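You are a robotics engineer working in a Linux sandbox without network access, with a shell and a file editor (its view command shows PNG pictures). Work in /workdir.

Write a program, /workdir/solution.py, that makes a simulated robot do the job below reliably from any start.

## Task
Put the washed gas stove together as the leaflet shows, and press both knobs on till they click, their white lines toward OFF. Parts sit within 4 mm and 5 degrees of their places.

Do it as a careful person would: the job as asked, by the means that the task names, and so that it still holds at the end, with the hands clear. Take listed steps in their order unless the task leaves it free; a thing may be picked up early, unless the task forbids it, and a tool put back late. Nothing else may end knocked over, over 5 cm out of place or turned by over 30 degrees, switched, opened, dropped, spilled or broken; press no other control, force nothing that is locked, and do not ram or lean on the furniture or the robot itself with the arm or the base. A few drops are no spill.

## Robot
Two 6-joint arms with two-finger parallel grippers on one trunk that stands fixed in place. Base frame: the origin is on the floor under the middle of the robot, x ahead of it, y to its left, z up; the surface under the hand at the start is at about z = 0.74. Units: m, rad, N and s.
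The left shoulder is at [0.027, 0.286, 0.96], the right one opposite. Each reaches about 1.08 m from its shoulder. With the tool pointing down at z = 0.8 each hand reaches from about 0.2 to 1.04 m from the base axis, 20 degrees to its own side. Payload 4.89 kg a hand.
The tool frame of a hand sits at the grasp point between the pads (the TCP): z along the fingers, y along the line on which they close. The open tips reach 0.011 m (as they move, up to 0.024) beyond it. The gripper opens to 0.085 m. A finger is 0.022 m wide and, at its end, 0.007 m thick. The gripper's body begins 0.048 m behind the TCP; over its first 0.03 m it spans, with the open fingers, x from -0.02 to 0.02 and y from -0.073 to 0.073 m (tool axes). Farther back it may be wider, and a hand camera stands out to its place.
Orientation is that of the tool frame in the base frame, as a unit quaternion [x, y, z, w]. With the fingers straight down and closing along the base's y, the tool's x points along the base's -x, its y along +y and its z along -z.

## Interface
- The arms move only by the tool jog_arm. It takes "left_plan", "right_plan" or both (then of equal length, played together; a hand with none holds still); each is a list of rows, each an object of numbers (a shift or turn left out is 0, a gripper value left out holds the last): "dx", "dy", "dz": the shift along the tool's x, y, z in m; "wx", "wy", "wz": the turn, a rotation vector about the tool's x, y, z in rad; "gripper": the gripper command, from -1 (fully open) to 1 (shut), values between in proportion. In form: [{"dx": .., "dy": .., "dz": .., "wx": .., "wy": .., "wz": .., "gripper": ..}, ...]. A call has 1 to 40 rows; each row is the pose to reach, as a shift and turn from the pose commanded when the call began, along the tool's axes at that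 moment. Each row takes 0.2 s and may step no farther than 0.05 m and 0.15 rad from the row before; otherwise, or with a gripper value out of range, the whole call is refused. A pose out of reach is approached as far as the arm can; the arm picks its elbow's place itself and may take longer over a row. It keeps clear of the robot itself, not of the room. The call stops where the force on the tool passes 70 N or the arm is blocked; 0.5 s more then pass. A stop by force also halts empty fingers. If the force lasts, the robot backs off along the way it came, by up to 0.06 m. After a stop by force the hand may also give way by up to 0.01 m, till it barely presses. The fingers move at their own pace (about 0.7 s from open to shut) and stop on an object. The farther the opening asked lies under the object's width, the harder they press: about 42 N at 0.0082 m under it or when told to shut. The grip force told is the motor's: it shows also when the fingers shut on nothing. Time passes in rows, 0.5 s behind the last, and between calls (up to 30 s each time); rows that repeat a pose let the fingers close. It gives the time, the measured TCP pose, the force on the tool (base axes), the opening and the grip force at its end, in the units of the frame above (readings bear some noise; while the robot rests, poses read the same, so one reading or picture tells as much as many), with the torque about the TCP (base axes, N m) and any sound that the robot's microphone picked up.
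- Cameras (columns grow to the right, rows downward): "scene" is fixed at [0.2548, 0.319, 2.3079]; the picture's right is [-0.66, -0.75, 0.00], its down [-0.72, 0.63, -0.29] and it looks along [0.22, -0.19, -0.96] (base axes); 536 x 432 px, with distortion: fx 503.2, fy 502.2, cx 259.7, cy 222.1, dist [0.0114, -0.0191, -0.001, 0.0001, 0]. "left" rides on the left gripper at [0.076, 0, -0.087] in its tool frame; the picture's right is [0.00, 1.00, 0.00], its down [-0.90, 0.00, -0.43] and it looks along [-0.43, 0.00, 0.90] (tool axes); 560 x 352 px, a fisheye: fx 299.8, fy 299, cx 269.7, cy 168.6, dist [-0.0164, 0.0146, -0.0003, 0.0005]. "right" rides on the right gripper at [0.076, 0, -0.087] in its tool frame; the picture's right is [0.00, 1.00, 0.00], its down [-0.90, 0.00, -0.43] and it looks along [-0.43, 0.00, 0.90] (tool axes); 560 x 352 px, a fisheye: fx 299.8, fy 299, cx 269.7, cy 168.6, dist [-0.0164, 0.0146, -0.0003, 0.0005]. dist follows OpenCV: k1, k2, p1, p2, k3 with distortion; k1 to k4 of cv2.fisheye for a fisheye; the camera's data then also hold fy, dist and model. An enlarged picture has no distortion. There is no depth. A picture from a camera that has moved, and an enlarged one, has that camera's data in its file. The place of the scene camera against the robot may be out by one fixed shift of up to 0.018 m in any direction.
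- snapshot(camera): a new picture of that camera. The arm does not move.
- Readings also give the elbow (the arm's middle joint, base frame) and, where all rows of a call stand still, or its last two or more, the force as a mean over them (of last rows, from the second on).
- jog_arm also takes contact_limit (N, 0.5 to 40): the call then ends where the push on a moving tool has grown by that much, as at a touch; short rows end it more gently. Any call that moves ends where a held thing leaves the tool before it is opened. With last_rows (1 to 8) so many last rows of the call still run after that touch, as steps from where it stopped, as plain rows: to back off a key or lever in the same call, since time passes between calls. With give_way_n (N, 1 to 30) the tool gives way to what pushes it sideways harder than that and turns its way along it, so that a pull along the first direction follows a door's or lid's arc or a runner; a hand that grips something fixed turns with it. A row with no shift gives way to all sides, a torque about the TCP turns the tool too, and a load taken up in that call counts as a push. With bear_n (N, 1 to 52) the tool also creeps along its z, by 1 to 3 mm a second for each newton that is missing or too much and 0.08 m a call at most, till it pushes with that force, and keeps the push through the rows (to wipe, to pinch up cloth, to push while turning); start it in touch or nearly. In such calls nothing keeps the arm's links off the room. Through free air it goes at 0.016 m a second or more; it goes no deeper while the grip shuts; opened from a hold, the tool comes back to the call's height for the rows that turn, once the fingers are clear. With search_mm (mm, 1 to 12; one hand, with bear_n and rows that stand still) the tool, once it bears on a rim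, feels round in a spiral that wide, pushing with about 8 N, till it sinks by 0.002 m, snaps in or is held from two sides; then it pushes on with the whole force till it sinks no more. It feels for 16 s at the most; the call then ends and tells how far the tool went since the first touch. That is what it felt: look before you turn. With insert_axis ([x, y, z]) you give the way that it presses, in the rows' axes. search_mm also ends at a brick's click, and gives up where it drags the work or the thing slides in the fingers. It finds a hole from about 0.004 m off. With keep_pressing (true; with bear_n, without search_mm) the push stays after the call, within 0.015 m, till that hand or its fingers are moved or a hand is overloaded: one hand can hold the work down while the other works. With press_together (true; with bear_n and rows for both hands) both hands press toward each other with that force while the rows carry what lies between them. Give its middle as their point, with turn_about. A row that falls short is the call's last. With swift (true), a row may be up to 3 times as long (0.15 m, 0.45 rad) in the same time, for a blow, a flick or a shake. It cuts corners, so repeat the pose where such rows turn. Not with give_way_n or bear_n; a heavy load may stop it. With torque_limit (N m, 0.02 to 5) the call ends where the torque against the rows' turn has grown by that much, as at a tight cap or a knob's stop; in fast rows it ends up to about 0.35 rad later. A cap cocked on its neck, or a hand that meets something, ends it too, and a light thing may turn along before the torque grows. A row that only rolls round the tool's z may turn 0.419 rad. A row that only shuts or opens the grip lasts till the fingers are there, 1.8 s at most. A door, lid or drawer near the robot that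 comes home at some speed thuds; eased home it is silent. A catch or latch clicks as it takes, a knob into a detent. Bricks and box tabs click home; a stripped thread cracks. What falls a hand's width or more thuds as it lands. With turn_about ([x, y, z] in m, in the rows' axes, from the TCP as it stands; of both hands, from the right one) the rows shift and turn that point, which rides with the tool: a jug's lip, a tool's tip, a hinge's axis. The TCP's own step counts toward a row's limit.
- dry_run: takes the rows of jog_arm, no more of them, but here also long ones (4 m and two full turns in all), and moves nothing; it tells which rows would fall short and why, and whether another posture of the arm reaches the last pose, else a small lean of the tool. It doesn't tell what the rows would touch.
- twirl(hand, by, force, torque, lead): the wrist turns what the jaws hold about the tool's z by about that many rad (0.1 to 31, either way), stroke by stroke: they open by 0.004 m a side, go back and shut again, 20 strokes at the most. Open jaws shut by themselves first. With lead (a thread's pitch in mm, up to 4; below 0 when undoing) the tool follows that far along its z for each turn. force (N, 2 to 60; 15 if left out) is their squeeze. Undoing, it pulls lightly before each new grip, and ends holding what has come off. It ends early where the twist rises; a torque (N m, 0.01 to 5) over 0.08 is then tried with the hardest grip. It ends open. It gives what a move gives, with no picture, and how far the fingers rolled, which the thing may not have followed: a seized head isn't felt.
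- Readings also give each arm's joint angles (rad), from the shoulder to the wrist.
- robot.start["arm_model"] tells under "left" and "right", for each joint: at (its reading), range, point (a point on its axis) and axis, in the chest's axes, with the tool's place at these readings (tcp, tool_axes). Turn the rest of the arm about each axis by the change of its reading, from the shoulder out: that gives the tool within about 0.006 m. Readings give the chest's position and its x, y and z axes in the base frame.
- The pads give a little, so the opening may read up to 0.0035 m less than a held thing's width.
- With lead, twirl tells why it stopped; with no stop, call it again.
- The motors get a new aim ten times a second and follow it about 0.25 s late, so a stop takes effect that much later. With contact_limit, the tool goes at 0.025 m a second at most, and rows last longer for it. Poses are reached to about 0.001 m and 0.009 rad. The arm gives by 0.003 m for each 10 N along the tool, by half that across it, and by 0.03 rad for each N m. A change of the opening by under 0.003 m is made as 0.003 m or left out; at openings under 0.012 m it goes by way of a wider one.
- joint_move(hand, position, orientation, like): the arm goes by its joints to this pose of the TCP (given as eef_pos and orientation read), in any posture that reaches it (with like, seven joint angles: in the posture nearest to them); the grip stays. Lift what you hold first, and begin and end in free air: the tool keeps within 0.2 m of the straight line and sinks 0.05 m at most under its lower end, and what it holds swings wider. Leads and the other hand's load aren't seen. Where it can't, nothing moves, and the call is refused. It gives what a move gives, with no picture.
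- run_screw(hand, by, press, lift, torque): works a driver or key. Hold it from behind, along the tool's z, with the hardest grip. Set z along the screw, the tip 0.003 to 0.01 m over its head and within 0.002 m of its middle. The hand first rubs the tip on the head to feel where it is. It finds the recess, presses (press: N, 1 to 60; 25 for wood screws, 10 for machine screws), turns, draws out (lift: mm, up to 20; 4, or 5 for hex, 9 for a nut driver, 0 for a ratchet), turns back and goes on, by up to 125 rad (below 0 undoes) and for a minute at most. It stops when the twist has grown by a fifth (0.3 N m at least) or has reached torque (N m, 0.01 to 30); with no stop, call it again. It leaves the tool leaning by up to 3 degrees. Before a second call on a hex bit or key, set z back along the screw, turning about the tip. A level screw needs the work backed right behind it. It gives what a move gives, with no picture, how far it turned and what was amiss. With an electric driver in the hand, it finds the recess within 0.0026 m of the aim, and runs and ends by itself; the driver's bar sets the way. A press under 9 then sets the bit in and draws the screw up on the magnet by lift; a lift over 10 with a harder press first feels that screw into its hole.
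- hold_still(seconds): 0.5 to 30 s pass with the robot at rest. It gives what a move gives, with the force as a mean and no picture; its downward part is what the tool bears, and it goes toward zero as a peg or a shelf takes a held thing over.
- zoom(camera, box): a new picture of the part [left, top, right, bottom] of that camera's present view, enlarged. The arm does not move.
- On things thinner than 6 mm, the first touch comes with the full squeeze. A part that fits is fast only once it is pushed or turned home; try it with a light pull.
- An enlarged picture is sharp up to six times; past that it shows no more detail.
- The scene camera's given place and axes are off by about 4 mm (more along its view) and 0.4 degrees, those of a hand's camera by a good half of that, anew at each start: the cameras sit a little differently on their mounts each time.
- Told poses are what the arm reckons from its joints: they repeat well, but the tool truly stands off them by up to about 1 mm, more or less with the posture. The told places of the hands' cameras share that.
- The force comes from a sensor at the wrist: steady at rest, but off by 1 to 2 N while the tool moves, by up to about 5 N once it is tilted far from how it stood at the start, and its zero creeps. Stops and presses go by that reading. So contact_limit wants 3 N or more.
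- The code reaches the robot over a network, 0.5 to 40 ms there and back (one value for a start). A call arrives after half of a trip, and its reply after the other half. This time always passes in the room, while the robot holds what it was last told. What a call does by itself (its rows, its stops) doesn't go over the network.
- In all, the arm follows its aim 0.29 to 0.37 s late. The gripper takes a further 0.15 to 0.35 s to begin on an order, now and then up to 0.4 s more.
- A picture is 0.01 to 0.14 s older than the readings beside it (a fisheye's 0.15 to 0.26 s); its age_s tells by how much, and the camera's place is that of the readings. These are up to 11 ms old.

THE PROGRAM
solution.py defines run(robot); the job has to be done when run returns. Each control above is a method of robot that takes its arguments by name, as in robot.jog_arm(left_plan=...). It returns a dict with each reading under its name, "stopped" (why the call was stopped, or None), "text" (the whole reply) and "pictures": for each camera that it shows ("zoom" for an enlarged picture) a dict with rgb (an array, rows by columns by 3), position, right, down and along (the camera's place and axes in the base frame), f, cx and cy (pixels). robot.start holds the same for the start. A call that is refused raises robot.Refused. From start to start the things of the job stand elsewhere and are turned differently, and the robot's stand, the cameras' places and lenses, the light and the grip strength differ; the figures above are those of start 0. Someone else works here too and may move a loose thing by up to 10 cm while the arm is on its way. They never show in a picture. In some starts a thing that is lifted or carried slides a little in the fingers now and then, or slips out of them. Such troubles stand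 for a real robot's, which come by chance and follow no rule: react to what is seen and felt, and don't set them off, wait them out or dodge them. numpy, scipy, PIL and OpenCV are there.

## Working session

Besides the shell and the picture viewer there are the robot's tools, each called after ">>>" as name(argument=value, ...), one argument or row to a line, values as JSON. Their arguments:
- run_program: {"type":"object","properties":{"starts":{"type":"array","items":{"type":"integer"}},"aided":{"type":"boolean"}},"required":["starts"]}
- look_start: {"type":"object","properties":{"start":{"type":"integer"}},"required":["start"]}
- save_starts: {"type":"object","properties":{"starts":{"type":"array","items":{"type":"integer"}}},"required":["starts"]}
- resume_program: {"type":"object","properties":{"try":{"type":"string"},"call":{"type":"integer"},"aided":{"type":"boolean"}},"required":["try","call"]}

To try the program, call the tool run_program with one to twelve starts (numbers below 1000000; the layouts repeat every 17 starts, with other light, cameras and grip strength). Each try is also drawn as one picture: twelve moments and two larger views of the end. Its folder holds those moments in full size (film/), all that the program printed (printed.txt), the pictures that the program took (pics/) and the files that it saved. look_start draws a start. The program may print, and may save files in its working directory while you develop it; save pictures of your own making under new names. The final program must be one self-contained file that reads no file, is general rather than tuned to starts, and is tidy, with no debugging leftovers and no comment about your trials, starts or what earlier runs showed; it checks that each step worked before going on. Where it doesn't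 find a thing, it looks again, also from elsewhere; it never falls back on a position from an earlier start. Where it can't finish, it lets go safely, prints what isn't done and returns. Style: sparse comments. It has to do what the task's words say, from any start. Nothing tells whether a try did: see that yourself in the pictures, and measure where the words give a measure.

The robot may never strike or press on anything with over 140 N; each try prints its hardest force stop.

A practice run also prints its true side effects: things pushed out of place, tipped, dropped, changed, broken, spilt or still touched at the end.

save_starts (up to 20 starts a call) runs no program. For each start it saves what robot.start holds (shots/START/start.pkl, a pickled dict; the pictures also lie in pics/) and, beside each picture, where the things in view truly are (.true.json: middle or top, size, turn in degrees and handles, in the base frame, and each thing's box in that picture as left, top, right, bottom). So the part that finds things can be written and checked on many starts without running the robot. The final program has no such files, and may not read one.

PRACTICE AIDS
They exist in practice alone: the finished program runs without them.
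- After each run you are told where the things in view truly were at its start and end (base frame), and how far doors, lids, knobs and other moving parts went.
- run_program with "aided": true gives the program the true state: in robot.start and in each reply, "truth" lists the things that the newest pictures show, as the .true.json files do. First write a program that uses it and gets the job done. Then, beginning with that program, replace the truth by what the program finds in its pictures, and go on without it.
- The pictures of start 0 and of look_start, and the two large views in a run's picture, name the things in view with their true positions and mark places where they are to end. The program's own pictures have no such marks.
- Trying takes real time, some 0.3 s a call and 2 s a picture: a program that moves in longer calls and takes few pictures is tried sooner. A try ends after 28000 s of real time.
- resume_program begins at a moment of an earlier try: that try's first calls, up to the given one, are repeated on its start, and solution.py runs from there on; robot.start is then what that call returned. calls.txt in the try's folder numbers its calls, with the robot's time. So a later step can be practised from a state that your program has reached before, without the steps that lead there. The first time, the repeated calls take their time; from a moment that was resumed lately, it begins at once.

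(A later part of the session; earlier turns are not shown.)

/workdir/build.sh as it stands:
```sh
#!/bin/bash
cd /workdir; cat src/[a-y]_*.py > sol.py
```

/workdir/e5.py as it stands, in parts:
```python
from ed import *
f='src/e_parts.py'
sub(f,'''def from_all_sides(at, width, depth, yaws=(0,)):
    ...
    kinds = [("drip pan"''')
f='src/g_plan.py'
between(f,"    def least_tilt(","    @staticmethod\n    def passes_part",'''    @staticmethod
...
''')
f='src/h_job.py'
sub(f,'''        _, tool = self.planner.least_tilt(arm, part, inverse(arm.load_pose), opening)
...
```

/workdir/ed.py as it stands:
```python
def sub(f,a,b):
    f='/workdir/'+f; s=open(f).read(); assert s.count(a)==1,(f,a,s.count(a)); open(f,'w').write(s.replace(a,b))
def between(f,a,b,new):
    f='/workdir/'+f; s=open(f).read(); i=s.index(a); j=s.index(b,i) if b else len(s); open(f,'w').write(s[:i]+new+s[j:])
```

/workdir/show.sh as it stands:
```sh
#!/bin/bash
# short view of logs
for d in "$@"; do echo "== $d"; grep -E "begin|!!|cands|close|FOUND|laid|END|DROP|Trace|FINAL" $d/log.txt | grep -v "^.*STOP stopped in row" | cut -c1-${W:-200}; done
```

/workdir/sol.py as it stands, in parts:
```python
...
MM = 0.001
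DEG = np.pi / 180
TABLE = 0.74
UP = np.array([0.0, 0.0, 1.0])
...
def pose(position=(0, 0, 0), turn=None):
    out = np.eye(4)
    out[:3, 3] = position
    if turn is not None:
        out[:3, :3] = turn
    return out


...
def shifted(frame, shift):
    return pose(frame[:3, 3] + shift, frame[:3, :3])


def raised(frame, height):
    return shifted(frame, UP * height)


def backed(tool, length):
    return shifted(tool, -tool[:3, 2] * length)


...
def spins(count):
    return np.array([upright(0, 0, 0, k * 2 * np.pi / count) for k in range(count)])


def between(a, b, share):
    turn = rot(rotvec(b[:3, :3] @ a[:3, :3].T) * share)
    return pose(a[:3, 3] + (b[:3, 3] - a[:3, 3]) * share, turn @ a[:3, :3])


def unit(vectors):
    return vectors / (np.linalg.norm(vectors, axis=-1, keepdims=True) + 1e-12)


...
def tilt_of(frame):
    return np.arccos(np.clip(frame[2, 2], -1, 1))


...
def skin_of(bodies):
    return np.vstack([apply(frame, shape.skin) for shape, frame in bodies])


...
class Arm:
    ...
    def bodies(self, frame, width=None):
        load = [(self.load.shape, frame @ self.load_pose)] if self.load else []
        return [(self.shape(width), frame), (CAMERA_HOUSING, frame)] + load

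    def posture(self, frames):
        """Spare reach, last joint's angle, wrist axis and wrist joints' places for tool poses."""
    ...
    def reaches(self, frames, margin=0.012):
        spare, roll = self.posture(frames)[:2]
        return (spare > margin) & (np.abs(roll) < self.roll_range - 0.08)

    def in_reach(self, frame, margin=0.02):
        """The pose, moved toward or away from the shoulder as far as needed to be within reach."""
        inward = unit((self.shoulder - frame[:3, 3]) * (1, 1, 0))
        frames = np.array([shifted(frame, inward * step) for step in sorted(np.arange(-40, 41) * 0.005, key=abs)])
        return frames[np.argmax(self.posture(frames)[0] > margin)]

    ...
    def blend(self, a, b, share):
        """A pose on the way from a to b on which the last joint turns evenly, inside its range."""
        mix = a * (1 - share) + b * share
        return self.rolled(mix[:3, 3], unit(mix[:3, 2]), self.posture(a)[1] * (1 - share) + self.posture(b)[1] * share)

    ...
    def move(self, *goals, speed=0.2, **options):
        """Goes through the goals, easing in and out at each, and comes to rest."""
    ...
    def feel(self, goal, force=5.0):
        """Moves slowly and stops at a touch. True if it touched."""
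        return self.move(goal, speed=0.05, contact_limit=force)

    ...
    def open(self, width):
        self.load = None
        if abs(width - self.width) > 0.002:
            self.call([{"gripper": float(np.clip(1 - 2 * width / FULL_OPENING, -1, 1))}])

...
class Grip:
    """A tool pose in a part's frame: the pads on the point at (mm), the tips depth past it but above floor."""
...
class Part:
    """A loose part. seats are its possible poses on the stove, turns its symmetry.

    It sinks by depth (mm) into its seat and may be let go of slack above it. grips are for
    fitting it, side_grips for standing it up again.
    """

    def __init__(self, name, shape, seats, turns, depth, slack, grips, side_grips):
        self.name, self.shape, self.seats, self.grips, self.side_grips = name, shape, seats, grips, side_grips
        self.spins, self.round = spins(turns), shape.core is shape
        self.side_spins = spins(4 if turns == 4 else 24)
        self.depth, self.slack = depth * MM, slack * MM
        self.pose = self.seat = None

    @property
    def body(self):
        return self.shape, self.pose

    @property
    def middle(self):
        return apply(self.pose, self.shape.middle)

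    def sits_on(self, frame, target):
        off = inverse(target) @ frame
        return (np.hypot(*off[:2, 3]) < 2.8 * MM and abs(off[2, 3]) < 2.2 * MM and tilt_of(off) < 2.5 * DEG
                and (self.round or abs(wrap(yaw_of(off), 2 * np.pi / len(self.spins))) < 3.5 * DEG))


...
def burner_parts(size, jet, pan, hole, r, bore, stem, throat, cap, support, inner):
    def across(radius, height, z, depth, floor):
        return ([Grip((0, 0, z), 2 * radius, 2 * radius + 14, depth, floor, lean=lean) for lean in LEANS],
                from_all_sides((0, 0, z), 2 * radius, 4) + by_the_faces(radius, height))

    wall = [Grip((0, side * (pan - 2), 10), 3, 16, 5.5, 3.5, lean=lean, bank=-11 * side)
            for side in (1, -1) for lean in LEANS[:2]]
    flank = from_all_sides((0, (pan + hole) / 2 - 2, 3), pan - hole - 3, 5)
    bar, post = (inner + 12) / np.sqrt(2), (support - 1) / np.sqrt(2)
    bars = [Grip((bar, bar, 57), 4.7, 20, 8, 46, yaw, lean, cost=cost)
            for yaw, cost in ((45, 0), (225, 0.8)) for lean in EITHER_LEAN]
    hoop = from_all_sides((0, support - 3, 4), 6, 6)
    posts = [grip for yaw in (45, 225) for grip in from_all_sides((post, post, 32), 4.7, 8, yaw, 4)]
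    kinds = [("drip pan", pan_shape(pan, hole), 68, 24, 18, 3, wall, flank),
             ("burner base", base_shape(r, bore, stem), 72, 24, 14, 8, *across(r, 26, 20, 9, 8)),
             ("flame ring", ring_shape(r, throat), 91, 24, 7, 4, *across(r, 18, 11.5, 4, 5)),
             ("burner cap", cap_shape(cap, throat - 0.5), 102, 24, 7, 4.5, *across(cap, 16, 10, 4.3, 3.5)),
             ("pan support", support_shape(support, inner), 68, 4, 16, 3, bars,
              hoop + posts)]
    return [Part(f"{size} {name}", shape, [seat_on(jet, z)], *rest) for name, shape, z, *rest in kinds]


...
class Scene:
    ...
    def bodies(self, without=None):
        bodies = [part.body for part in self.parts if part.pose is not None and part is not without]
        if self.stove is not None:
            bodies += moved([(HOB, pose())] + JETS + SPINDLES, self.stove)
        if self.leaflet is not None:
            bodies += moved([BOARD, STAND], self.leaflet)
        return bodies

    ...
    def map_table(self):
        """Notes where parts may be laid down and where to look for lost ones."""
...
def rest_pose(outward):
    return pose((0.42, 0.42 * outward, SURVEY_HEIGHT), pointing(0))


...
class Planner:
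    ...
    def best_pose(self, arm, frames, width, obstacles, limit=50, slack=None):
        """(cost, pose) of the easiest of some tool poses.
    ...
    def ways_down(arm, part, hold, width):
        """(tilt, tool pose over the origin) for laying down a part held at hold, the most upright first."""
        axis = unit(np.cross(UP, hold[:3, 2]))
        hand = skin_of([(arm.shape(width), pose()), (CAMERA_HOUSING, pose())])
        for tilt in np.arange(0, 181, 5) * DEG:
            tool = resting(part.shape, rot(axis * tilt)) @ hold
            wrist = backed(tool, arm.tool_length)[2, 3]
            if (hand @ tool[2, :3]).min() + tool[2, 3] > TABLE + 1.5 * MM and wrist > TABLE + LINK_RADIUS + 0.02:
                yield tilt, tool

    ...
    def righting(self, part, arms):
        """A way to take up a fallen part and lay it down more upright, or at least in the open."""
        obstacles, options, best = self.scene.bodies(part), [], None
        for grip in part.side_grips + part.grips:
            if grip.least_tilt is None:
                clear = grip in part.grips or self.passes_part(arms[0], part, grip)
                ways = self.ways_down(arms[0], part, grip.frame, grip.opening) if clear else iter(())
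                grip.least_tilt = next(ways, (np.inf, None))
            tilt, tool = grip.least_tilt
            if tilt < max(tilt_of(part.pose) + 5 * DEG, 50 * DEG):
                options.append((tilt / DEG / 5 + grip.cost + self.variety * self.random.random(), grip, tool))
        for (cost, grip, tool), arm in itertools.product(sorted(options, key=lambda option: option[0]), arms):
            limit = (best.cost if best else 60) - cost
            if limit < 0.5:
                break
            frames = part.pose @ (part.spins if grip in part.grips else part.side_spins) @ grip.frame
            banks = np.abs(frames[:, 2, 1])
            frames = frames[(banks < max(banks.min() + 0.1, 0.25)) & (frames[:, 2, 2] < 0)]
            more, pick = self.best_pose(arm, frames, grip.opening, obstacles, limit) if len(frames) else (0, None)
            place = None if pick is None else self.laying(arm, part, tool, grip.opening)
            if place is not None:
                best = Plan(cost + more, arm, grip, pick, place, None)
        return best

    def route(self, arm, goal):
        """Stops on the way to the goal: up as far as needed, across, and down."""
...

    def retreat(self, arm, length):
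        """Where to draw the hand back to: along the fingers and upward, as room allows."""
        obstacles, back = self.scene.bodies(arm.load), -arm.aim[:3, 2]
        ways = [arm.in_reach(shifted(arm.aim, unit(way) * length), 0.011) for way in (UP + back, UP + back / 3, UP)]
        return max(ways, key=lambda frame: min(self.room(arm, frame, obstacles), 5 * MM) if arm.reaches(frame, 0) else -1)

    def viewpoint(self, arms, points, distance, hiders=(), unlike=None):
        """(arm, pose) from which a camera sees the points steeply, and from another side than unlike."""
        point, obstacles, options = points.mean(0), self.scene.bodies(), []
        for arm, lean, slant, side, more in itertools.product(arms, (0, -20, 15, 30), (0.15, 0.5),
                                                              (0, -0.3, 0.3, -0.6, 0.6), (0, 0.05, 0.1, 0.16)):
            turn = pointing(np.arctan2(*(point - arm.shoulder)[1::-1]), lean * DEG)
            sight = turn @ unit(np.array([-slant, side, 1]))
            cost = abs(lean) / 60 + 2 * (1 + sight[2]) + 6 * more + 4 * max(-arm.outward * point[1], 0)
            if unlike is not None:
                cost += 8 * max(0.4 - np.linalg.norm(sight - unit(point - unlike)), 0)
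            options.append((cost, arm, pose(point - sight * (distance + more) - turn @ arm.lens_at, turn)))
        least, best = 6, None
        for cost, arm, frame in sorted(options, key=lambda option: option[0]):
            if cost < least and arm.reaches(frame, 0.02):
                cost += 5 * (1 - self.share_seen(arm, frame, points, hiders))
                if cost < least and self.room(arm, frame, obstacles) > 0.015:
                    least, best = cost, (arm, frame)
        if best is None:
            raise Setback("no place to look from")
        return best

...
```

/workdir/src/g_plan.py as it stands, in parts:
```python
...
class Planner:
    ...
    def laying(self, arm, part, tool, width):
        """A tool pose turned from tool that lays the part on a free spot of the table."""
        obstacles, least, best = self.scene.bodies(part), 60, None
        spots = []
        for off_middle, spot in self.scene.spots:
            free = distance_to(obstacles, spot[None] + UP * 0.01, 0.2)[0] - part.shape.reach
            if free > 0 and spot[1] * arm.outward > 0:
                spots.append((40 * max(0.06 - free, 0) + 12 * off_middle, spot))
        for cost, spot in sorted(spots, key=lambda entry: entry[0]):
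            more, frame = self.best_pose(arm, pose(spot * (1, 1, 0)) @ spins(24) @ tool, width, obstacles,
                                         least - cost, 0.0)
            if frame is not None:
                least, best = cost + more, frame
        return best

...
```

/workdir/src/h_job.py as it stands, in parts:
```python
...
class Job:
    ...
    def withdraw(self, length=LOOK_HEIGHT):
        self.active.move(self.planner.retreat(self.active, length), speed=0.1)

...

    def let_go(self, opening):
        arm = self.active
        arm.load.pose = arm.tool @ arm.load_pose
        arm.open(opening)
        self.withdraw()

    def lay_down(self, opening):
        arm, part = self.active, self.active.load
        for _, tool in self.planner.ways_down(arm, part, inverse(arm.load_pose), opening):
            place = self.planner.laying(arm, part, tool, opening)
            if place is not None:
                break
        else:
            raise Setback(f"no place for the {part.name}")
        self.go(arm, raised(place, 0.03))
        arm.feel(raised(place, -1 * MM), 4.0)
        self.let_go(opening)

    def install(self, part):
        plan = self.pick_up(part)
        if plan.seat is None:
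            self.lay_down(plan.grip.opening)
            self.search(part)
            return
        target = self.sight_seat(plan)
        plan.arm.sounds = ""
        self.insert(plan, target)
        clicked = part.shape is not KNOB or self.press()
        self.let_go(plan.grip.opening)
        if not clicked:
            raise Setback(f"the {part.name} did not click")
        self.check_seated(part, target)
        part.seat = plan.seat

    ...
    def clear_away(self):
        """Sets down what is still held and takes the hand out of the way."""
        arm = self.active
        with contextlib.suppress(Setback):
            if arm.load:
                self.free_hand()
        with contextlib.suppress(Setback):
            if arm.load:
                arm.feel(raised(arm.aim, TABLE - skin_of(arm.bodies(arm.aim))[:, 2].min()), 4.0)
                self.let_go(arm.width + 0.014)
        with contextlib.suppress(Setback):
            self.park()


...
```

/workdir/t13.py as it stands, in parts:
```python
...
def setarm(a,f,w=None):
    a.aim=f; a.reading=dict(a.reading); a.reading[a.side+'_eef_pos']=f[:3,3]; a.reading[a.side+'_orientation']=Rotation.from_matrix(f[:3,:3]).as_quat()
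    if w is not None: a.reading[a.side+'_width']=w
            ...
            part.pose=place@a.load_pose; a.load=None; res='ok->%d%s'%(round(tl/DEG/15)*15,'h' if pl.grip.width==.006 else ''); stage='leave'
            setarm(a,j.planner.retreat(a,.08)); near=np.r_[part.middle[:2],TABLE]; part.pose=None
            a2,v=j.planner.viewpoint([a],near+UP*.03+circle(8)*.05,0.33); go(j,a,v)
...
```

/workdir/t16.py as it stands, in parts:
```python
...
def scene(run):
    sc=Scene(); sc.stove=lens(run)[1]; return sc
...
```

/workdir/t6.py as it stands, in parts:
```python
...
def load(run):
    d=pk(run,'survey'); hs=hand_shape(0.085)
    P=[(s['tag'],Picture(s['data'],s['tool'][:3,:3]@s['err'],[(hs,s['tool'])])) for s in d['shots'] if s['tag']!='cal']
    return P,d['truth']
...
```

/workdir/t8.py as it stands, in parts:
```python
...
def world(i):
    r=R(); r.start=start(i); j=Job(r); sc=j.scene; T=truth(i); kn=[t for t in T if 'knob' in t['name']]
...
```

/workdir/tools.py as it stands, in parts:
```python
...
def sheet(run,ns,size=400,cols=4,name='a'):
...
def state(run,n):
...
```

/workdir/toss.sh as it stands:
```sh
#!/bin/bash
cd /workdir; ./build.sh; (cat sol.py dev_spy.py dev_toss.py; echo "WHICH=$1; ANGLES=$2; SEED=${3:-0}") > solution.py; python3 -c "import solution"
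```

```bash
cd /workdir; W=200 ./show.sh runs/018_start* | grep -v cands
```

```text
== runs/018_start6
[39 p21 87s]   close (583.2 -569.4 753.0) sbase 0.86 t0;
[39 p21 87s] begin ['(-0.4 1.7 5.5)', '(1.4 -0.5 3.5)'] stove (695.0 -90.3) (-87.9) leaf (1133.8 -186.7) wall -0.895 missing [] cpu 38
[39 p21 87s] DROP none large drip pan
[39 p21 87s] DROP none small drip pan
[49 p21 120s] DROP large pan support tilt 138 z 87
[59 p25 166s]   close (855.2 255.9 772.1) lsupport 0.85 t180;
[59 p25 166s] FOUND large pan support (855.2 255.9 772.1) tilt 180 err(-0.8 0.9 1.1) tilt 179.9/180 dyaw 39.1
[69 p25 199s]   laid (819.0 364.1 866.8) lean 81
[79 p29 246s]   close (861.4 231.1 771.7) lsupport 0.89 t180;
[79 p29 246s] FOUND large pan support (861.4 231.1 771.7) tilt 180 err(-0.6 0.1 0.7) tilt 180.0/180 dyaw -30.0
[89 p29 277s]   laid (820.1 363.9 865.7) lean 81
[99 p33 324s]   close (884.3 261.9 772.0) lsupport 0.87 t180;
[99 p33 324s] FOUND large pan support (884.3 261.9 772.0) tilt 180 err(0.3 -0.1 1.0) tilt 180.0/180 dyaw 35.3
[109 p33 354s]   laid (819.9 362.8 866.0) lean 81
[119 p37 401s]   close (827.3 321.0 804.5) lsupport 0.79 t108;
[119 p37 401s] FOUND large pan support (827.3 321.0 804.5) tilt 108 err(-0.7 -0.0 0.5) tilt 108.4/108 dyaw 0.2
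[129 p37 434s]   laid (870.1 386.1 846.9) lean 64
[139 p41 481s]   close (870.6 255.4 771.3) lsupport 0.77 t0;
[139 p41 481s] FOUND large pan support (870.6 255.4 771.3) tilt 0 err(-0.4 0.4 0.3) tilt 0.0/0 dyaw -0.1
[139 p41 481s] FINAL large pan support 4 TRUE [0.871, 0.255, 0.771] tilt 0
[149 p41 519s] DROP small pan support tilt 130 z 83
[159 p45 564s]   close (779.6 -455.3 780.3) ssupport 0.85 t172;
[159 p45 564s] FOUND small pan support (779.6 -455.3 780.3) tilt 172 err(-0.4 0.7 0.3) tilt 171.9/172 dyaw -38.5
[169 p45 597s]   laid (855.0 -489.6 868.0) lean 78
[179 p49 645s]   close (795.0 -397.3 772.2) ssupport 0.84 t180;
[179 p49 645s] FOUND small pan support (795.0 -397.3 772.2) tilt 180 err(-1.0 0.7 1.2) tilt 179.8/180 dyaw 38.6
[192 p49 680s]   laid (855.4 -489.1 867.9) lean 78
[202 p53 728s]   close (732.2 -548.5 771.3) ssupport 0.81 t0;
[202 p53 728s] FOUND small pan support (732.2 -548.5 771.3) tilt 0 err(-0.8 0.5 0.3) tilt 0.0/0 dyaw -0.1
[202 p53 728s] FINAL small pan support 2 TRUE [0.733, -0.549, 0.771] tilt 0
[210 p53 763s] DROP small burner cap tilt 106 z 91
[221 p57 816s]   close (825.4 -491.0 748.2) scap 0.85 t180; scap 0.81 t0;
[221 p57 816s] FOUND small burner cap (825.4 -491.0 748.2) tilt 180 err(-0.6 1.0 0.2) tilt 179.7/180
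[231 p57 848s]   laid (886.2 -505.7 840.2) lean 66
[241 p61 896s]   close (886.0 -509.5 748.0) scap 0.84 t0; scap 0.59 t20; scap 0.51 t180;
[241 p61 896s] FOUND small burner cap (886.1 -509.4 748.0) tilt 0 err(-0.9 0.6 0.0) tilt 0.0/0
[241 p61 896s] FINAL small burner cap 1 TRUE [0.887, -0.51, 0.748] tilt 0
[241 p61 896s] END cpu 469
== runs/018_start9
[39 p21 89s]   close (481.4 -535.7 753.0) sbase 0.80 t0;
[39 p21 89s] begin ['(-0.7 0.9 1.4)', '(-0.4 0.2 -0.8)'] stove (641.2 -39.3) (-89.8) leaf (993.4 -21.4) wall -0.843 missing [] cpu 39
[39 p21 89s] DROP none large drip pan
[39 p21 89s] DROP none small drip pan
[48 p21 121s] DROP large pan support tilt 130 z 92
[58 p25 167s]   close (650.1 317.1 780.4) lsupport 0.90 t173;
[58 p25 167s] FOUND large pan support (650.1 317.1 780.4) tilt 173 err(-0.9 0.1 0.4) tilt 173.4/174 dyaw -10.2
[71 p25 209s]   laid (740.1 534.2 896.0) lean 79
[81 p29 258s]   close (738.8 411.3 771.3) lsupport 0.83 t0;
[81 p29 258s] FOUND large pan support (738.8 411.3 771.3) tilt 0 err(-1.2 0.3 0.3) tilt 0.0/0 dyaw -0.0
[81 p29 258s] FINAL large pan support 1 TRUE [0.74, 0.411, 0.771] tilt 0
[90 p29 297s] DROP small pan support tilt 138 z 80
[100 p33 344s]   close (643.1 -450.4 772.2) ssupport 0.84 t179;
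[100 p33 344s] FOUND small pan support (643.1 -450.4 772.2) tilt 179 err(-0.9 0.6 1.2) tilt 179.5/180 dyaw 32.2
[111 p33 381s]   laid (654.2 -392.2 857.1) lean 81
[113 p33 386s] !! go Setback right arm stopped: stopped in row 11 (right hand): the held thing left the tool; the commanded pose is now the measured one lastfit 0.84
[126 p39 460s]   close (536.0 -416.9 774.1) ssupport 0.86 t178;
[126 p39 460s] FOUND small pan support (536.0 -416.9 774.1) tilt 178 err(-1.0 0.1 0.1) tilt 177.6/178 dyaw 23.7
[138 p39 497s]   laid (651.6 -397.0 871.7) lean 81
[140 p39 502s] !! go Setback right arm stopped: stopped in row 12 (right hand): the held thing left the tool; the commanded pose is now the measured one lastfit 0.85
[161 p49 641s]   close (470.0 -575.3 753.0) sbase 0.84 t0; sbase 0.36 t18; sbase 0.27 t164;
[218 p77 1027s] !! LOST
[218 p77 1027s] FINAL small pan support 2 TRUE [0.766, -0.795, 0.055] tilt 105
[227 p77 1074s] DROP small burner cap tilt 140 z 92
[237 p81 1124s]   close (649.5 -397.4 748.0) scap 0.96 t0; scap 0.65 t16; scap 0.57 t180;
[237 p81 1124s] FOUND small burner cap (649.5 -397.4 748.0) tilt 0 err(-0.5 0.6 0.0) tilt 0.0/0
[237 p81 1124s] FINAL small burner cap 0 TRUE [0.65, -0.398, 0.748] tilt 0
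[237 p81 1124s] END cpu 750
```

```bash
cd /workdir; cat > e7.py <<'E'
from ed import *
f='src/e_parts.py'
sub(f,'''    It sinks by depth (mm) into its seat and may be let go of slack above it. grips are for
    fitting it, side_grips for standing it up again.
    """

    def __init__(self, name, shape, seats, turns, depth, slack, grips, side_grips):''','''    It sinks by depth (mm) into its seat and may be let go of slack above it. grips are for
    fitting it, side_grips for standing it up again; it may be laid down at one of tilts (degrees).
    """

    def __init__(self, name, shape, seats, turns, depth, slack, grips, side_grips, tilts=range(0, 181, 5)):''')
sub(f,"        self.depth, self.slack = depth * MM, slack * MM\n","        self.depth, self.slack, self.tilts = depth * MM, slack * MM, np.array(tilts) * DEG\n")
sub(f,"              hoop + posts)]","              hoop + posts, (0, 5, 10, 15, 20, 25, 30, 35, 106, 180))]")
f='src/g_plan.py'
sub(f,"for tilt in np.arange(0, 181, 5) * DEG:","for tilt in part.tilts:")
sub(f,"options.append((tilt / DEG / 5 + grip.cost + self.variety * self.random.random(), grip, tool))","cost = min(tilt / DEG / 5, 8 + tilt) + 8 * (tilt > tilt_of(part.pose) - 20 * DEG) + grip.cost\n                options.append((cost + self.variety * self.random.random(), grip, tool))")
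between(f,"    def retreat(","    def viewpoint(",'''    def retreat(self, arm, length):
        """Where to draw the hand back to: along the fingers and upward, as room allows."""
        obstacles, back = self.scene.bodies(arm.load), -arm.aim[:3, 2]

        def ease(goal):
            frames = np.array([arm.blend(arm.aim, goal, share) for share in (0.15, 0.3, 0.6, 1)])
            room = sum(min(self.room(arm, frame, obstacles), 4 * MM) for frame in frames)
            return room if arm.reaches(frames[-1], 0) else -1

        ways = UP + back, UP / 3 + back, UP + back / 3, UP
        return max((arm.in_reach(shifted(arm.aim, unit(way) * length), 0.011) for way in ways), key=ease)

''')
E
python3 e7.py; ./build.sh; grep -n "cost = min" -B3 -A4 src/g_plan.py; cat > t21.py <<'E'
from tools import *
from sol import *
from t8 import world
j=world(6); sc=j.scene; sc.wall=-.89; sc.map_table()
part=sc.parts[0]; arm=j.left; obst=sc.bodies(part)
for l in (48,40,32):
  for s in (1,-1):
    g=Grip((0,s*66,11),3,16,5.5,3.5,lean=l,bank=-11*s)
    fr=part.pose@part.spins@g.frame
    hand=skin_of(arm.bodies(pose(),g.opening)[:2])
    print(l,s,j.planner.best_pose(arm,fr,g.opening,obst)[0],((fr[:,2,:3]@hand.T).min(1)+fr[:,2,3]).min()-TABLE, np.arccos(-g.frame[2,2])/DEG)
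E
python3 t21.py
```

```text
123-                grip.least_tilt = next(ways, (np.inf, None))
124-            tilt, tool = grip.least_tilt
125-            if tilt < max(tilt_of(part.pose) + 5 * DEG, 50 * DEG):
126:                cost = min(tilt / DEG / 5, 8 + tilt) + 8 * (tilt > tilt_of(part.pose) - 20 * DEG) + grip.cost
127-                options.append((cost + self.variety * self.random.random(), grip, tool))
128-        for (cost, grip, tool), arm in itertools.product(sorted(options, key=lambda option: option[0]), arms):
129-            limit = (best.cost if best else 60) - cost
130-            if limit < 0.5:
48 1 50 0.0007190891468095151 48.940927539834604
48 -1 50 0.0007190891468095151 48.940927539834604
40 1 50 0.0007108955086086999 41.238680999606494
40 -1 50 0.0007108955086086999 41.238680999606494
32 1 50 0.000703962460794294 33.64699449361861
32 -1 50 0.000703962460794294 33.64699449361861
```

```bash
cd /workdir; cat > e8.py <<'E'
from ed import *
f='src/g_plan.py'
sub(f,"cost = min(tilt / DEG / 5, 8 + tilt) + 8 *","cost = np.sum(part.tilts < tilt) + 8 *")
sub('dev_toss.py',"3,16,5.5,3.5,lean=l","3,16,5.5,5,lean=l")
E
python3 e8.py; ./build.sh;  export OMP_NUM_THREADS=1; (timeout 560 python3 t13.py 11 50 "[8,9]" > o1.txt 2>&1 &  timeout 560 python3 t13.py 12 70  > o2.txt 2>&1; wait); cat o1.txt o2.txt; ./toss.sh "[0,1,8,9]" "[130,140]" 1
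```

```text
large pan support t0 ok:10
large pan support t108 ok->0:3 ok->15:1
large pan support t180 ok->105h:4
large pan support t90 ok->0:6 ok->15:1
small pan support t0 ok:5
small pan support t105 ok->0:9 ok->15:1
small pan support t180 ok->105h:8
small pan support t90 ok->0:1 ok->15:1
87.22108125686646
knob t0 ok:5
knob t137 ok->15:1
knob t180 ok->30:2 ok->60:1
knob t90 ok->0:1
large burner base t0 ok:2
large burner base t180 ok->60:5
large burner base t55 ok->0:1
large burner cap t0 ok:1
large burner cap t180 ok->60:2
large burner cap t90 ok->0:2
large drip pan t0 ok:3
large drip pan t180 ok->60:5
large flame ring t0 ok:2
large flame ring t180 ok->60:1
large flame ring t89 ok->0:2
large pan support t0 ok:1
large pan support t180 ok->105h:2
large pan support t90 ok->0:1
small burner base t180 ok->60:6
small burner base t66 ok->0:2
small burner cap t180 ok->60:1
small burner cap t90 ok->0:2
small drip pan t0 ok:6
small drip pan t180 ok->60:2
small flame ring t180 ok->45:1 ok->60:3
small flame ring t90 ok->0:2 ok->15:1
small pan support t180 ok->105h:1
small pan support t90 ok->0:3
89.08867526054382
```

>>> run_program(
  starts=[6,9],
  aided=true,
)

```text
start 6: the program ran to its end; ended at 698 s after 197 calls; force stops 0; side effects: none; picture: runs/019_start6/film.png
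truly, at the start (base frame, m): gas stove middle [0.695, -0.091, 0.783], turned -88.0 degrees; large drip pan middle [0.664, 0.251, 0.748], turned -91.0 degrees; large burner base middle [0.567, 0.435, 0.753], turned 107.0 degrees; large flame ring middle [0.834, 0.526, 0.749], turned 128.0 degrees; large burner cap middle [0.877, 0.431, 0.748], turned -114.0 degrees; large pan support middle [0.872, 0.256, 0.771], turned -82.0 degrees; small drip pan middle [0.665, -0.441, 0.748], turned 60.0 degrees; small burner base middle [0.584, -0.57, 0.753], turned 141.0 degrees; small flame ring middle [0.678, -0.62, 0.749], turned 32.0 degrees; small burner cap middle [0.861, -0.697, 0.748], turned -179.0 degrees; small pan support middle [0.823, -0.467, 0.771], turned -179.0 degrees; stove knob middle [0.669, 0.389, 0.754], turned 146.0 degrees; stove knob middle [0.911, -0.279, 0.754], turned -26.0 degrees
truly, at the end (base frame, m): gas stove middle [0.695, -0.091, 0.783], turned -88.0 degrees; large drip pan middle [0.615, 0.281, 0.748], turned -121.0 degrees; large burner base middle [0.567, 0.435, 0.753], turned 107.0 degrees; large flame ring middle [0.836, 0.528, 0.749], turned 128.0 degrees; large burner cap middle [0.877, 0.431, 0.748], turned -114.0 degrees; large pan support middle [0.77, 0.34, 0.771], turned -150.0 degrees; small drip pan middle [0.729, -0.388, 0.748], turned -86.0 degrees; small burner base middle [0.584, -0.57, 0.753], turned 141.0 degrees; small flame ring middle [0.678, -0.62, 0.749], turned 32.0 degrees; small burner cap middle [0.861, -0.697, 0.748], turned -179.0 degrees; small pan support middle [0.762, -0.568, 0.771], turned -75.0 degrees; stove knob middle [0.668, 0.388, 0.754], turned 146.0 degrees; stove knob middle [0.911,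 -0.279, 0.754], turned -26.0 degrees

start 9: the program ran to its end; ended at 1363 s after 338 calls; force stops 0; side effects: drip pan small on the floor; picture: runs/019_start9/film.png
truly, at the start (base frame, m): gas stove middle [0.642, -0.04, 0.783], turned -90.0 degrees; large drip pan middle [0.522, 0.345, 0.748], turned -91.0 degrees; large burner base middle [0.521, 0.499, 0.753], turned -170.0 degrees; large flame ring middle [0.96, 0.454, 0.749], turned -42.0 degrees; large burner cap middle [0.922, 0.285, 0.748], turned 129.0 degrees; large pan support middle [0.721, 0.305, 0.771], turned -169.0 degrees; small drip pan middle [0.504, -0.375, 0.748], turned 47.0 degrees; small burner base middle [0.482, -0.536, 0.753], turned 2.0 degrees; small flame ring middle [0.722, -0.571, 0.749], turned -90.0 degrees; small burner cap middle [0.645, -0.317, 0.748], turned 126.0 degrees; small pan support middle [0.822, -0.444, 0.771], turned 9.0 degrees; stove knob middle [0.616, 0.558, 0.754], turned -3.0 degrees; stove knob middle [0.529, -0.612, 0.754], turned -29.0 degrees
truly, at the end (base frame, m):
```

```bash
cd /workdir; W=200 ./show.sh runs/019_start* | grep -v -E "cands|close"
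```

```text
== runs/019_start6
[39 p21 84s] begin ['(-0.4 1.7 5.5)', '(1.2 -0.3 3.5)'] stove (695.0 -90.2) (-87.9) leaf (1133.3 -186.4) wall -0.895 missing [] cpu 36
[48 p21 114s] DROP large drip pan tilt 130 z 69
[58 p25 155s] FOUND large drip pan (614.8 281.5 748.0) tilt 0 err(-0.2 0.5 0.0) tilt 0.0/0
[58 p25 155s] FINAL large drip pan 0 TRUE [0.615, 0.281, 0.748] tilt 0
[67 p25 184s] DROP small drip pan tilt 130 z 90
[77 p29 225s] FOUND small drip pan (728.3 -388.1 748.0) tilt 0 err(-0.7 -0.1 0.0) tilt 0.0/0
[77 p29 225s] FINAL small drip pan 0 TRUE [0.729, -0.388, 0.748] tilt 0
[87 p29 258s] DROP large pan support tilt 138 z 86
[97 p33 304s] FOUND large pan support (750.6 411.7 771.7) tilt 180 err(-0.4 -0.3 0.7) tilt 179.8/180 dyaw -8.5
[106 p33 335s]   laid (747.1 453.7 889.6) lean 70
[116 p37 379s] FOUND large pan support (767.8 343.8 804.5) tilt 108 err(-0.2 -0.2 0.5) tilt 108.3/108 dyaw -0.5
[126 p37 410s]   laid (806.1 474.0 847.2) lean 72
[136 p41 457s] FOUND large pan support (769.8 340.5 771.3) tilt 0 err(-0.2 0.5 0.3) tilt 0.0/0 dyaw -0.6
[136 p41 457s] FINAL large pan support 2 TRUE [0.77, 0.34, 0.771] tilt 0
[146 p41 493s] DROP small pan support tilt 130 z 82
[156 p45 538s] FOUND small pan support (708.1 -533.6 771.6) tilt 180 err(0.1 0.4 0.6) tilt 179.9/180 dyaw 39.2
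[166 p45 572s]   laid (742.0 -434.4 874.0) lean 70
[176 p49 619s] FOUND small pan support (748.0 -541.8 795.0) tilt 105 err(-0.0 0.2 -0.0) tilt 105.1/105 dyaw -0.5
[187 p49 652s]   laid (802.3 -479.5 852.8) lean 72
[197 p53 698s] FOUND small pan support (762.0 -567.2 771.3) tilt 0 err(-0.0 0.8 0.3) tilt 0.0/0 dyaw 0.0
[197 p53 698s] FINAL small pan support 2 TRUE [0.762, -0.568, 0.771] tilt 0
[197 p53 698s] END cpu 318
== runs/019_start9
[39 p21 86s] begin ['(-0.7 1.1 1.3)', '(-0.3 0.2 -0.8)'] stove (641.4 -39.1) (-89.7) leaf (994.1 -21.6) wall -0.843 missing [] cpu 35
[49 p21 119s] DROP large drip pan tilt 131 z 69
[59 p25 161s] FOUND large drip pan (525.4 297.8 748.0) tilt 0 err(-0.6 0.8 0.0) tilt 0.0/0
[59 p25 161s] FINAL large drip pan 0 TRUE [0.526, 0.297, 0.748] tilt 0
[69 p25 193s] DROP small drip pan tilt 130 z 59
[79 p29 236s] FOUND small drip pan (494.3 -412.3 747.5) tilt 179 err(-0.7 -0.3 -0.5) tilt 179.3/180
[93 p29 272s]   laid (675.3 -505.4 825.1) lean 76
[216 p89 879s] !! LOST
[216 p89 879s] FINAL small drip pan 1 TRUE [0.643, -0.515, 0.861] tilt 99
[224 p89 909s] DROP large pan support tilt 130 z 92
[234 p93 955s] FOUND large pan support (656.8 316.1 780.8) tilt 171 err(-64.2 11.1 9.8) tilt 171.0/0 dyaw 24.9
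[246 p93 987s]   laid (715.8 505.8 893.3) lean 71
[256 p97 1034s] FOUND large pan support (714.2 393.5 804.4) tilt 108 err(-6.8 88.5 33.4) tilt 108.3/0 dyaw 40.2
[266 p97 1067s]   laid (754.8 525.4 841.2) lean 72
[276 p101 1115s] FOUND large pan support (718.3 392.5 771.3) tilt 0 err(-2.7 87.5 0.3) tilt 0.0/0 dyaw 18.8
[276 p101 1115s] FINAL large pan support 2 TRUE [0.721, 0.305, 0.771] tilt 0
[285 p101 1154s] DROP small pan support tilt 138 z 78
[295 p105 1202s] FOUND small pan support (636.5 -433.9 772.7) tilt 179 err(-185.5 10.1 1.7) tilt 179.4/0 dyaw 6.2
[307 p105 1237s]   laid (706.4 -485.0 880.0) lean 70
[317 p109 1284s] FOUND small pan support (609.7 -469.6 795.5) tilt 105 err(-212.3 -25.6 24.5) tilt 104.6/0 dyaw 37.9
[328 p109 1316s]   laid (694.0 -411.6 841.8) lean 73
[338 p113 1363s] FOUND small pan support (609.3 -472.0 771.3) tilt 0 err(-212.7 -28.0 0.3) tilt 0.0/0 dyaw -24.6
[338 p113 1363s] FINAL small pan support 2 TRUE [0.822, -0.444, 0.771] tilt 0
[338 p113 1363s] END cpu 916
```

```bash
cd /workdir; sed -n '/p29 236s. FOUND/,/p33/p' runs/019_start9/log.txt | cut -c1-220; python3 -c "
from tools import *
sheet('019_start9',[28,29,30,31])"
```

```text
[79 p29 236s] FOUND small drip pan (494.3 -412.3 747.5) tilt 179 err(-0.7 -0.3 -0.5) tilt 179.3/180
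[88 p29 256s] PICK small drip pan right cost 18.2/5.2 roll (139.4 4.9) w 38.1 fit 0.02 err(-0.7 -1.3 -1.5) tilt 179.3/179 off (0.4 0.8 1.1)
[91 p29 268s]   feel False (0.2 -0.3 0.1) [-3.8  3.8 -1.3]
[93 p29 272s]   laid (675.3 -505.4 825.1) lean 76
[95 p29 284s] SOUND heard thud, thud
[99 p31 288s]   cands 0 [] cpu 112
[103 p33 319s]   cands 0 [] cpu 139
```

View /workdir/v/a.png

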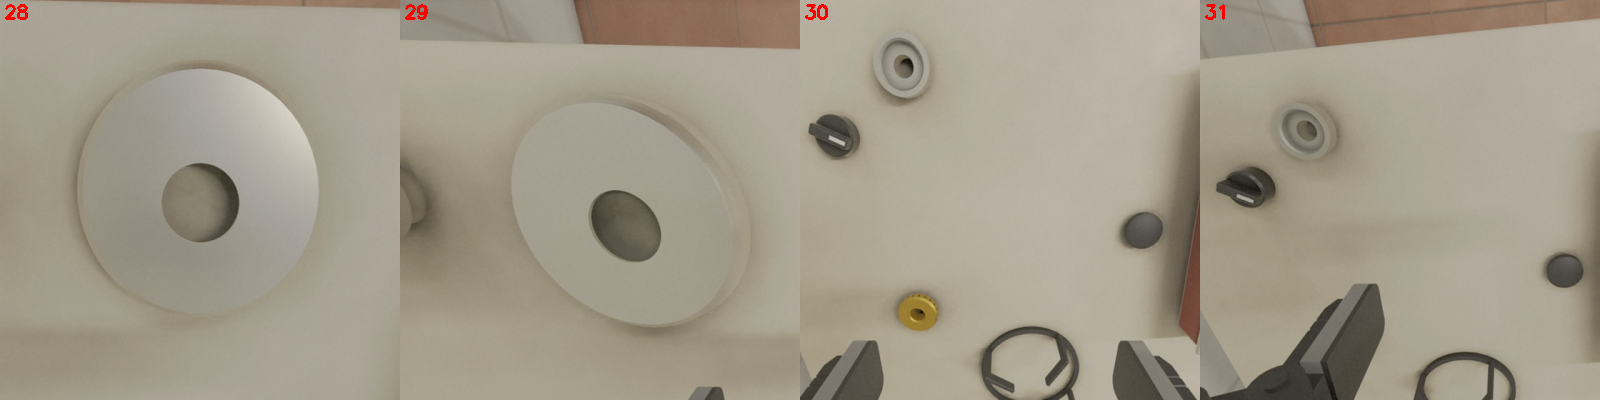

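```bash
cd /workdir; cat > e9.py <<'E'
from ed import *
f='src/g_plan.py'
sub(f,'''tool, width, obstacles,
                                         least - cost, 0.0)''','''tool, width, obstacles, least - cost)''')
f='src/h_job.py'
sub(f,'''    def let_go(self, opening):
        arm = self.active
        arm.load.pose = arm.tool @ arm.load_pose
        arm.open(opening)
        self.withdraw()
''','''    def let_go(self, opening):
        arm = self.active
        arm.load.pose = arm.tool @ arm.load_pose
        arm.open(opening)
''')
sub(f,'''        arm.feel(raised(place, -1 * MM), 4.0)
        self.let_go(opening)
''','''        arm.feel(raised(place, -1 * MM), 4.0)
        self.let_go(opening)
        # Straight back first: a part that leans on the fingers would be lifted with them.
        arm.move(arm.in_reach(backed(arm.aim, 0.06), 0.005), speed=0.04)
''')
sub(f,'''        self.let_go(plan.grip.opening)
        if not clicked:''','''        self.let_go(plan.grip.opening)
        self.withdraw()
        if not clicked:''')
sub(f,'''                self.let_go(arm.width + 0.014)
''','''                self.let_go(arm.width + 0.014)
                self.withdraw()
''')
sub('t13.py',"setarm(a,j.planner.retreat(a,.08))","setarm(a,a.in_reach(backed(a.aim,.06),.005))")
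E
python3 e9.py; ./build.sh;  export OMP_NUM_THREADS=1; (timeout 560 python3 t13.py 11 110 > o1.txt 2>&1 &  timeout 560 python3 t13.py 12 110  > o2.txt 2>&1; wait); cat o1.txt o2.txt | grep -E "FAIL|near|Error|^[0-9.]*$"; ./toss.sh "[1,0,1,0]" "[145]" 1
```

```text
6 small burner cap t90  [ 0.735 -0.337] plan no grip on the small burner cap near 3
small burner cap t90 FAIL plan:1 ok->0:1
127.28258752822876
16 small flame ring t0  [ 1.03  -0.141] plan no grip on the small flame ring near 9
small flame ring t0 FAIL plan:1
132.03972601890564
```

>>> run_program(
  starts=[9,12],
  aided=true,
)

```text
start 9: the program ran to its end; ended at 148 s after 50 calls; force stops 0; side effects: drip pan small is still touched; picture: runs/020_start9/film.png
truly, at the start (base frame, m): gas stove middle [0.642, -0.04, 0.783], turned -90.0 degrees; large drip pan middle [0.522, 0.345, 0.748], turned -91.0 degrees; large burner base middle [0.521, 0.499, 0.753], turned -170.0 degrees; large flame ring middle [0.96, 0.454, 0.749], turned -42.0 degrees; large burner cap middle [0.922, 0.285, 0.748], turned 129.0 degrees; large pan support middle [0.721, 0.305, 0.771], turned -169.0 degrees; small drip pan middle [0.504, -0.375, 0.748], turned 47.0 degrees; small burner base middle [0.482, -0.536, 0.753], turned 2.0 degrees; small flame ring middle [0.722, -0.571, 0.749], turned -90.0 degrees; small burner cap middle [0.645, -0.317, 0.748], turned 126.0 degrees; small pan support middle [0.822, -0.444, 0.771], turned 9.0 degrees; stove knob middle [0.616, 0.558, 0.754], turned -3.0 degrees; stove knob middle [0.529, -0.612, 0.754], turned -29.0 degrees
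truly, at the end (base frame, m): gas stove middle [0.642, -0.04, 0.783], turned -90.0 degrees; large drip pan middle [0.522, 0.345, 0.748], turned -91.0 degrees; large burner base middle [0.521, 0.499, 0.753], turned -170.0 degrees; large flame ring middle [0.96, 0.454, 0.749], turned -42.0 degrees; large burner cap middle [0.922, 0.285, 0.748], turned 129.0 degrees; large pan support middle [0.721, 0.305, 0.771], turned -169.0 degrees; small drip pan middle [0.541, -0.425, 0.821], turned -149.0 degrees; small burner base middle [0.482, -0.536, 0.753], turned 2.0 degrees; small flame ring middle [0.722, -0.571, 0.749], turned -90.0 degrees; small burner cap middle [0.645, -0.317, 0.748], turned 126.0 degrees; small pan support middle [0.822, -0.444, 0.771], turned 9.0 degrees; stove knob middle [0.616, 0.558, 0.754], turned -3.0 degrees; stove knob middle [0.529, -0.612, 0.754], turned -29.0 degrees

start 12: the program ran to its end; ended at 723 s after 168 calls; force stops 0; side effects: drip pan large on the floor; picture: runs/020_start12/film.png
truly, at the start (base frame, m): gas stove middle [0.736, -0.036, 0.783], turned -90.0 degrees; large drip pan middle [0.568, 0.3, 0.748], turned -9.0 degrees; large burner base middle [0.546, 0.485, 0.753], turned -161.0 degrees; large flame ring middle [0.633, 0.466, 0.749], turned 6.0 degrees; large burner cap middle [0.759, 0.469, 0.748], turned -75.0 degrees; large pan support middle [0.768, 0.304, 0.771], turned 177.0 degrees; small drip pan middle [0.549, -0.349, 0.748], turned -86.0 degrees; small burner base middle [0.527, -0.527, 0.753], turned -70.0 degrees; small flame ring middle [0.703, -0.533, 0.749], turned -50.0 degrees; small burner cap middle [0.612, -0.661, 0.748], turned 106.0 degrees; small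 pan support middle [0.843, -0.463, 0.771], turned -45.0 degrees; stove knob middle [1.0, 0.324, 0.754], turned 97.0 degrees; stove knob middle [0.673, -0.433, 0.754], turned 178.0 degrees
truly, at the end (base frame, m): gas stove middle [0.736, -0.036, 0.783], turned -90.0 degrees; large drip pan middle [0.977, 0.237, 0.008], turned 114.0 degrees; large burner base middle [0.546, 0.485, 0.753], turned -161.0 degrees; large flame ring middle [0.633, 0.466, 0.749], turned 6.0 degrees; large burner cap middle [0.759, 0.469, 0.748], turned -75.0 degrees; large pan support middle [0.768, 0.304, 0.771], turned 177.0 degrees; small drip pan middle [0.553, -0.418, 0.748], turned -74.0 degrees; small burner base middle [0.527, -0.527, 0.753], turned -70.0 degrees; small flame ring middle [0.703, -0.533, 0.749], turned -50.0 degrees; small burner cap middle [0.612, -0.661, 0.748], turned 106.0 degrees; small pan support middle [0.843, -0.463, 0.771], turned -45.0 degrees; stove knob middle [1.0, 0.324, 0.754], turned 97.0 degrees; stove knob middle [0.681, -0.439, 0.754], turned -174.0 degrees; leaflet middle [1.085, 0.034, 0.873], turned -97.0 degrees
```

```bash
cd /workdir; W=200 ./show.sh runs/020_start* | grep -v -E "cands|close"
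```

```text
== runs/020_start12
[34 p19 50s] begin ['(0.9 1.0 -1.4)', '(-0.6 -3.2 -2.2)'] stove (739.1 -35.9) (-90.1) leaf (1088.1 32.4) wall -0.845 missing [] cpu 39
[43 p19 111s] DROP small drip pan tilt 129 z 62
[53 p23 158s] FOUND small drip pan (542.3 -315.5 748.0) tilt 0 err(0.3 0.5 0.0) tilt 0.0/0
[53 p23 158s] FINAL small drip pan 0 TRUE [0.542, -0.316, 0.748] tilt 0
[62 p23 188s] DROP large drip pan tilt 131 z 70
[72 p27 235s] FOUND large drip pan (519.6 300.8 748.0) tilt 0 err(0.6 -0.2 0.0) tilt 0.0/0
[72 p27 235s] FINAL large drip pan 0 TRUE [0.519, 0.301, 0.748] tilt 0
[81 p27 266s] DROP small drip pan tilt 131 z 60
[91 p31 312s] FOUND small drip pan (553.1 -417.0 748.0) tilt 0 err(0.1 1.0 0.0) tilt 0.0/0
[91 p31 312s] FINAL small drip pan 0 TRUE [0.553, -0.418, 0.748] tilt 0
[100 p31 343s] DROP large drip pan tilt 131 z 69
[168 p63 722s] FOUND large drip pan (999.0 91.5 870.5) tilt 129 err(22.0 -145.5 862.5) tilt 129.1/180
[168 p63 722s] !! plan_for Setback no grip on the large drip pan lastfit 0.51
[168 p63 722s] FINAL large drip pan 0 TRUE [0.977, 0.237, 0.008] tilt 180
[168 p63 722s] END cpu 411
== runs/020_start9
[39 p21 89s] begin ['(-0.8 1.0 1.4)', '(-0.1 -0.0 -0.9)'] stove (641.4 -39.6) (-89.8) leaf (994.7 -21.7) wall -0.844 missing [] cpu 39
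[48 p21 118s] DROP small drip pan tilt 131 z 60
[49 p21 121s] !! go Setback no free way for the right arm lastfit 0.83
[49 p21 121s] !! go Setback no free way for the right arm lastfit 0.83
[49 p21 121s] !! go Setback no free way for the right arm lastfit 0.83
[49 p21 121s] !! go Setback no free way for the right arm lastfit 0.83
[49 p21 121s] !! go Setback no free way for the right arm lastfit 0.83
[49 p21 121s] !! go Setback no free way for the right arm lastfit 0.83
[49 p21 121s] !! go Setback no free way for the right arm lastfit 0.83
[49 p21 121s] !! go Setback no free way for the right arm lastfit 0.83
[49 p21 121s] !! go Setback no free way for the right arm lastfit 0.83
[49 p21 121s] !! go Setback no free way for the right arm lastfit 0.83
[49 p21 121s] !! go Setback no free way for the right arm lastfit 0.83
[49 p21 121s] !! go Setback no free way for the right arm lastfit 0.83
[49 p21 121s] !! go Setback no free way for the right arm lastfit 0.83
[49 p21 121s] !! go Setback no free way for the right arm lastfit 0.83
[49 p21 121s] !! go Setback no free way for the right arm lastfit 0.83
[49 p21 121s] !! go Setback no free way for the right arm lastfit 0.83
[49 p21 121s] !! go Setback no free way for the right arm lastfit 0.83
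[49 p21 121s] !! go Setback no free way for the right arm lastfit 0.83
[49 p21 121s] !! go Setback no free way for the right arm lastfit 0.83
[49 p21 121s] !! LOST
[49 p21 121s] FINAL small drip pan 0 TRUE [0.519, -0.421, 0.79] tilt 123
[49 p21 121s] !! go Setback no free way for the right arm lastfit 0.83
[49 p21 121s] DROP fail large drip pan no free way for the right arm
[50 p21 148s] !! go Setback no free way for the right arm lastfit 0.83
[50 p21 148s] !! go Setback no free way for the right arm lastfit 0.83
[50 p21 148s] !! go Setback no free way for the right arm lastfit 0.83
[50 p21 148s] !! go Setback no free way for the right arm lastfit 0.83
[50 p21 148s] !! go Setback no free way for the right arm lastfit 0.83
[50 p21 148s] !! go Setback no free way for the right arm lastfit 0.83
[50 p21 148s] !! go Setback no free way for the right arm lastfit 0.83
[50 p21 148s] !! go Setback no free way for the right arm lastfit 0.83
[50 p21 148s] !! go Setback no free way for the right arm lastfit 0.83
[50 p21 148s] !! go Setback no free way for the right arm lastfit 0.83
[50 p21 148s] !! go Setback no free way for the right arm lastfit 0.83
[50 p21 148s] !! go Setback no free way for the right arm lastfit 0.83
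[50 p21 148s] !! go Setback no free way for the right arm lastfit 0.83
[50 p21 148s] !! go Setback no free way for the right arm lastfit 0.83
[50 p21 148s] !! go Setback no free way for the right arm lastfit 0.83
[50 p21 148s] !! go Setback no free way for the right arm lastfit 0.83
[50 p21 148s] !! go Setback no free way for the right arm lastfit 0.83
[50 p21 148s] !! go Setback no free way for the right arm lastfit 0.83
[50 p21 148s] !! go Setback no free way for the right arm lastfit 0.83
[50 p21 148s] !! LOST
[50 p21 148s] FINAL large drip pan 0 TRUE [0.522, 0.345, 0.748] tilt 0
[50 p21 148s] END cpu 88
```

```bash
cd /workdir; ls runs/020_start9; cat > t22.py <<'E'
from tools import *
from sol import *
j=state('020_start9',49); a=j.active; pl=j.planner; ob=j.scene.bodies()
print(np.round(a.aim,3),a.width,a.posture(a.aim)[:2],a.roll_range,'room',pl.room(a,a.aim,ob),'wall',j.scene.wall)
print(np.round(a.posture(a.aim)[3],3), a.reading[a.side+'_joint angles'] if a.side+'_joint angles' in a.reading else list(a.reading))
for dz in (0,.03,.06,.1,.15,.2):
    f=raised(a.aim,dz); g=a.in_reach(f,.011); print(dz,a.posture(f)[0],np.round((g-f)[:3,3],3),pl.room(a,g,ob))
goal=rest_pose(a.outward)
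for dz in (0,.06,.15):
  s=a.in_reach(raised(a.aim,dz),.011)
  print([ (round(a.posture(f)[0]*1000),round(pl.room(a,f,ob)*1000)) for f in (a.blend(s,goal,x) for x in np.linspace(0,1,9))])
try: print(len(pl.route(a,goal)))
except Setback as e: print(e)
E
python3 t22.py
```

```text
calls.txt
film
film.png
log.txt
pics
printed.txt
solution.py
state_49.pkl
state_50.pkl
[[-0.14   0.982 -0.128  0.564]
 [ 0.113  0.145  0.983 -0.444]
 [ 0.984  0.123 -0.132  0.821]
 [ 0.     0.     0.     1.   ]] 0.0261 (np.float64(0.11904937008337721), np.float64(-0.000979018286964424)) 3.05433 room 0.002292121451510365 wall -0.8435742049388486
[[ 0.595 -0.682  0.853]
 [ 0.581 -0.671  0.952]
 [ 0.496 -0.775  0.952]] [-0.682, 0.817, 0.0, 1.623, 1.049, 0.82, -0.003]
0 0.11904937008337721 [0. 0. 0.] 0.002292121451510365
0.03 0.11904937008337721 [0. 0. 0.] 0.002292121451510365
0.06 0.11904937008337721 [0. 0. 0.] 0.002292121451510365
0.1 0.11904937008337721 [0. 0. 0.] 0.002292121451510365
0.15 0.11904937008337721 [0. 0. 0.] 0.002292121451510365
0.2 0.11904937008337721 [0. 0. 0.] 0.002292121451510365
[(119, 2), (134, 30), (157, 30), (193, 30), (198, 30), (184, 30), (177, 30), (177, 30), (183, 30)]
[(119, 2), (134, 30), (157, 30), (193, 30), (214, 30), (198, 30), (188, 30), (183, 30), (183, 30)]
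[(119, 2), (134, 30), (157, 30), (193, 30), (240, 30), (221, 30), (205, 30), (192, 30), (183, 30)]
no free way for the right arm
```

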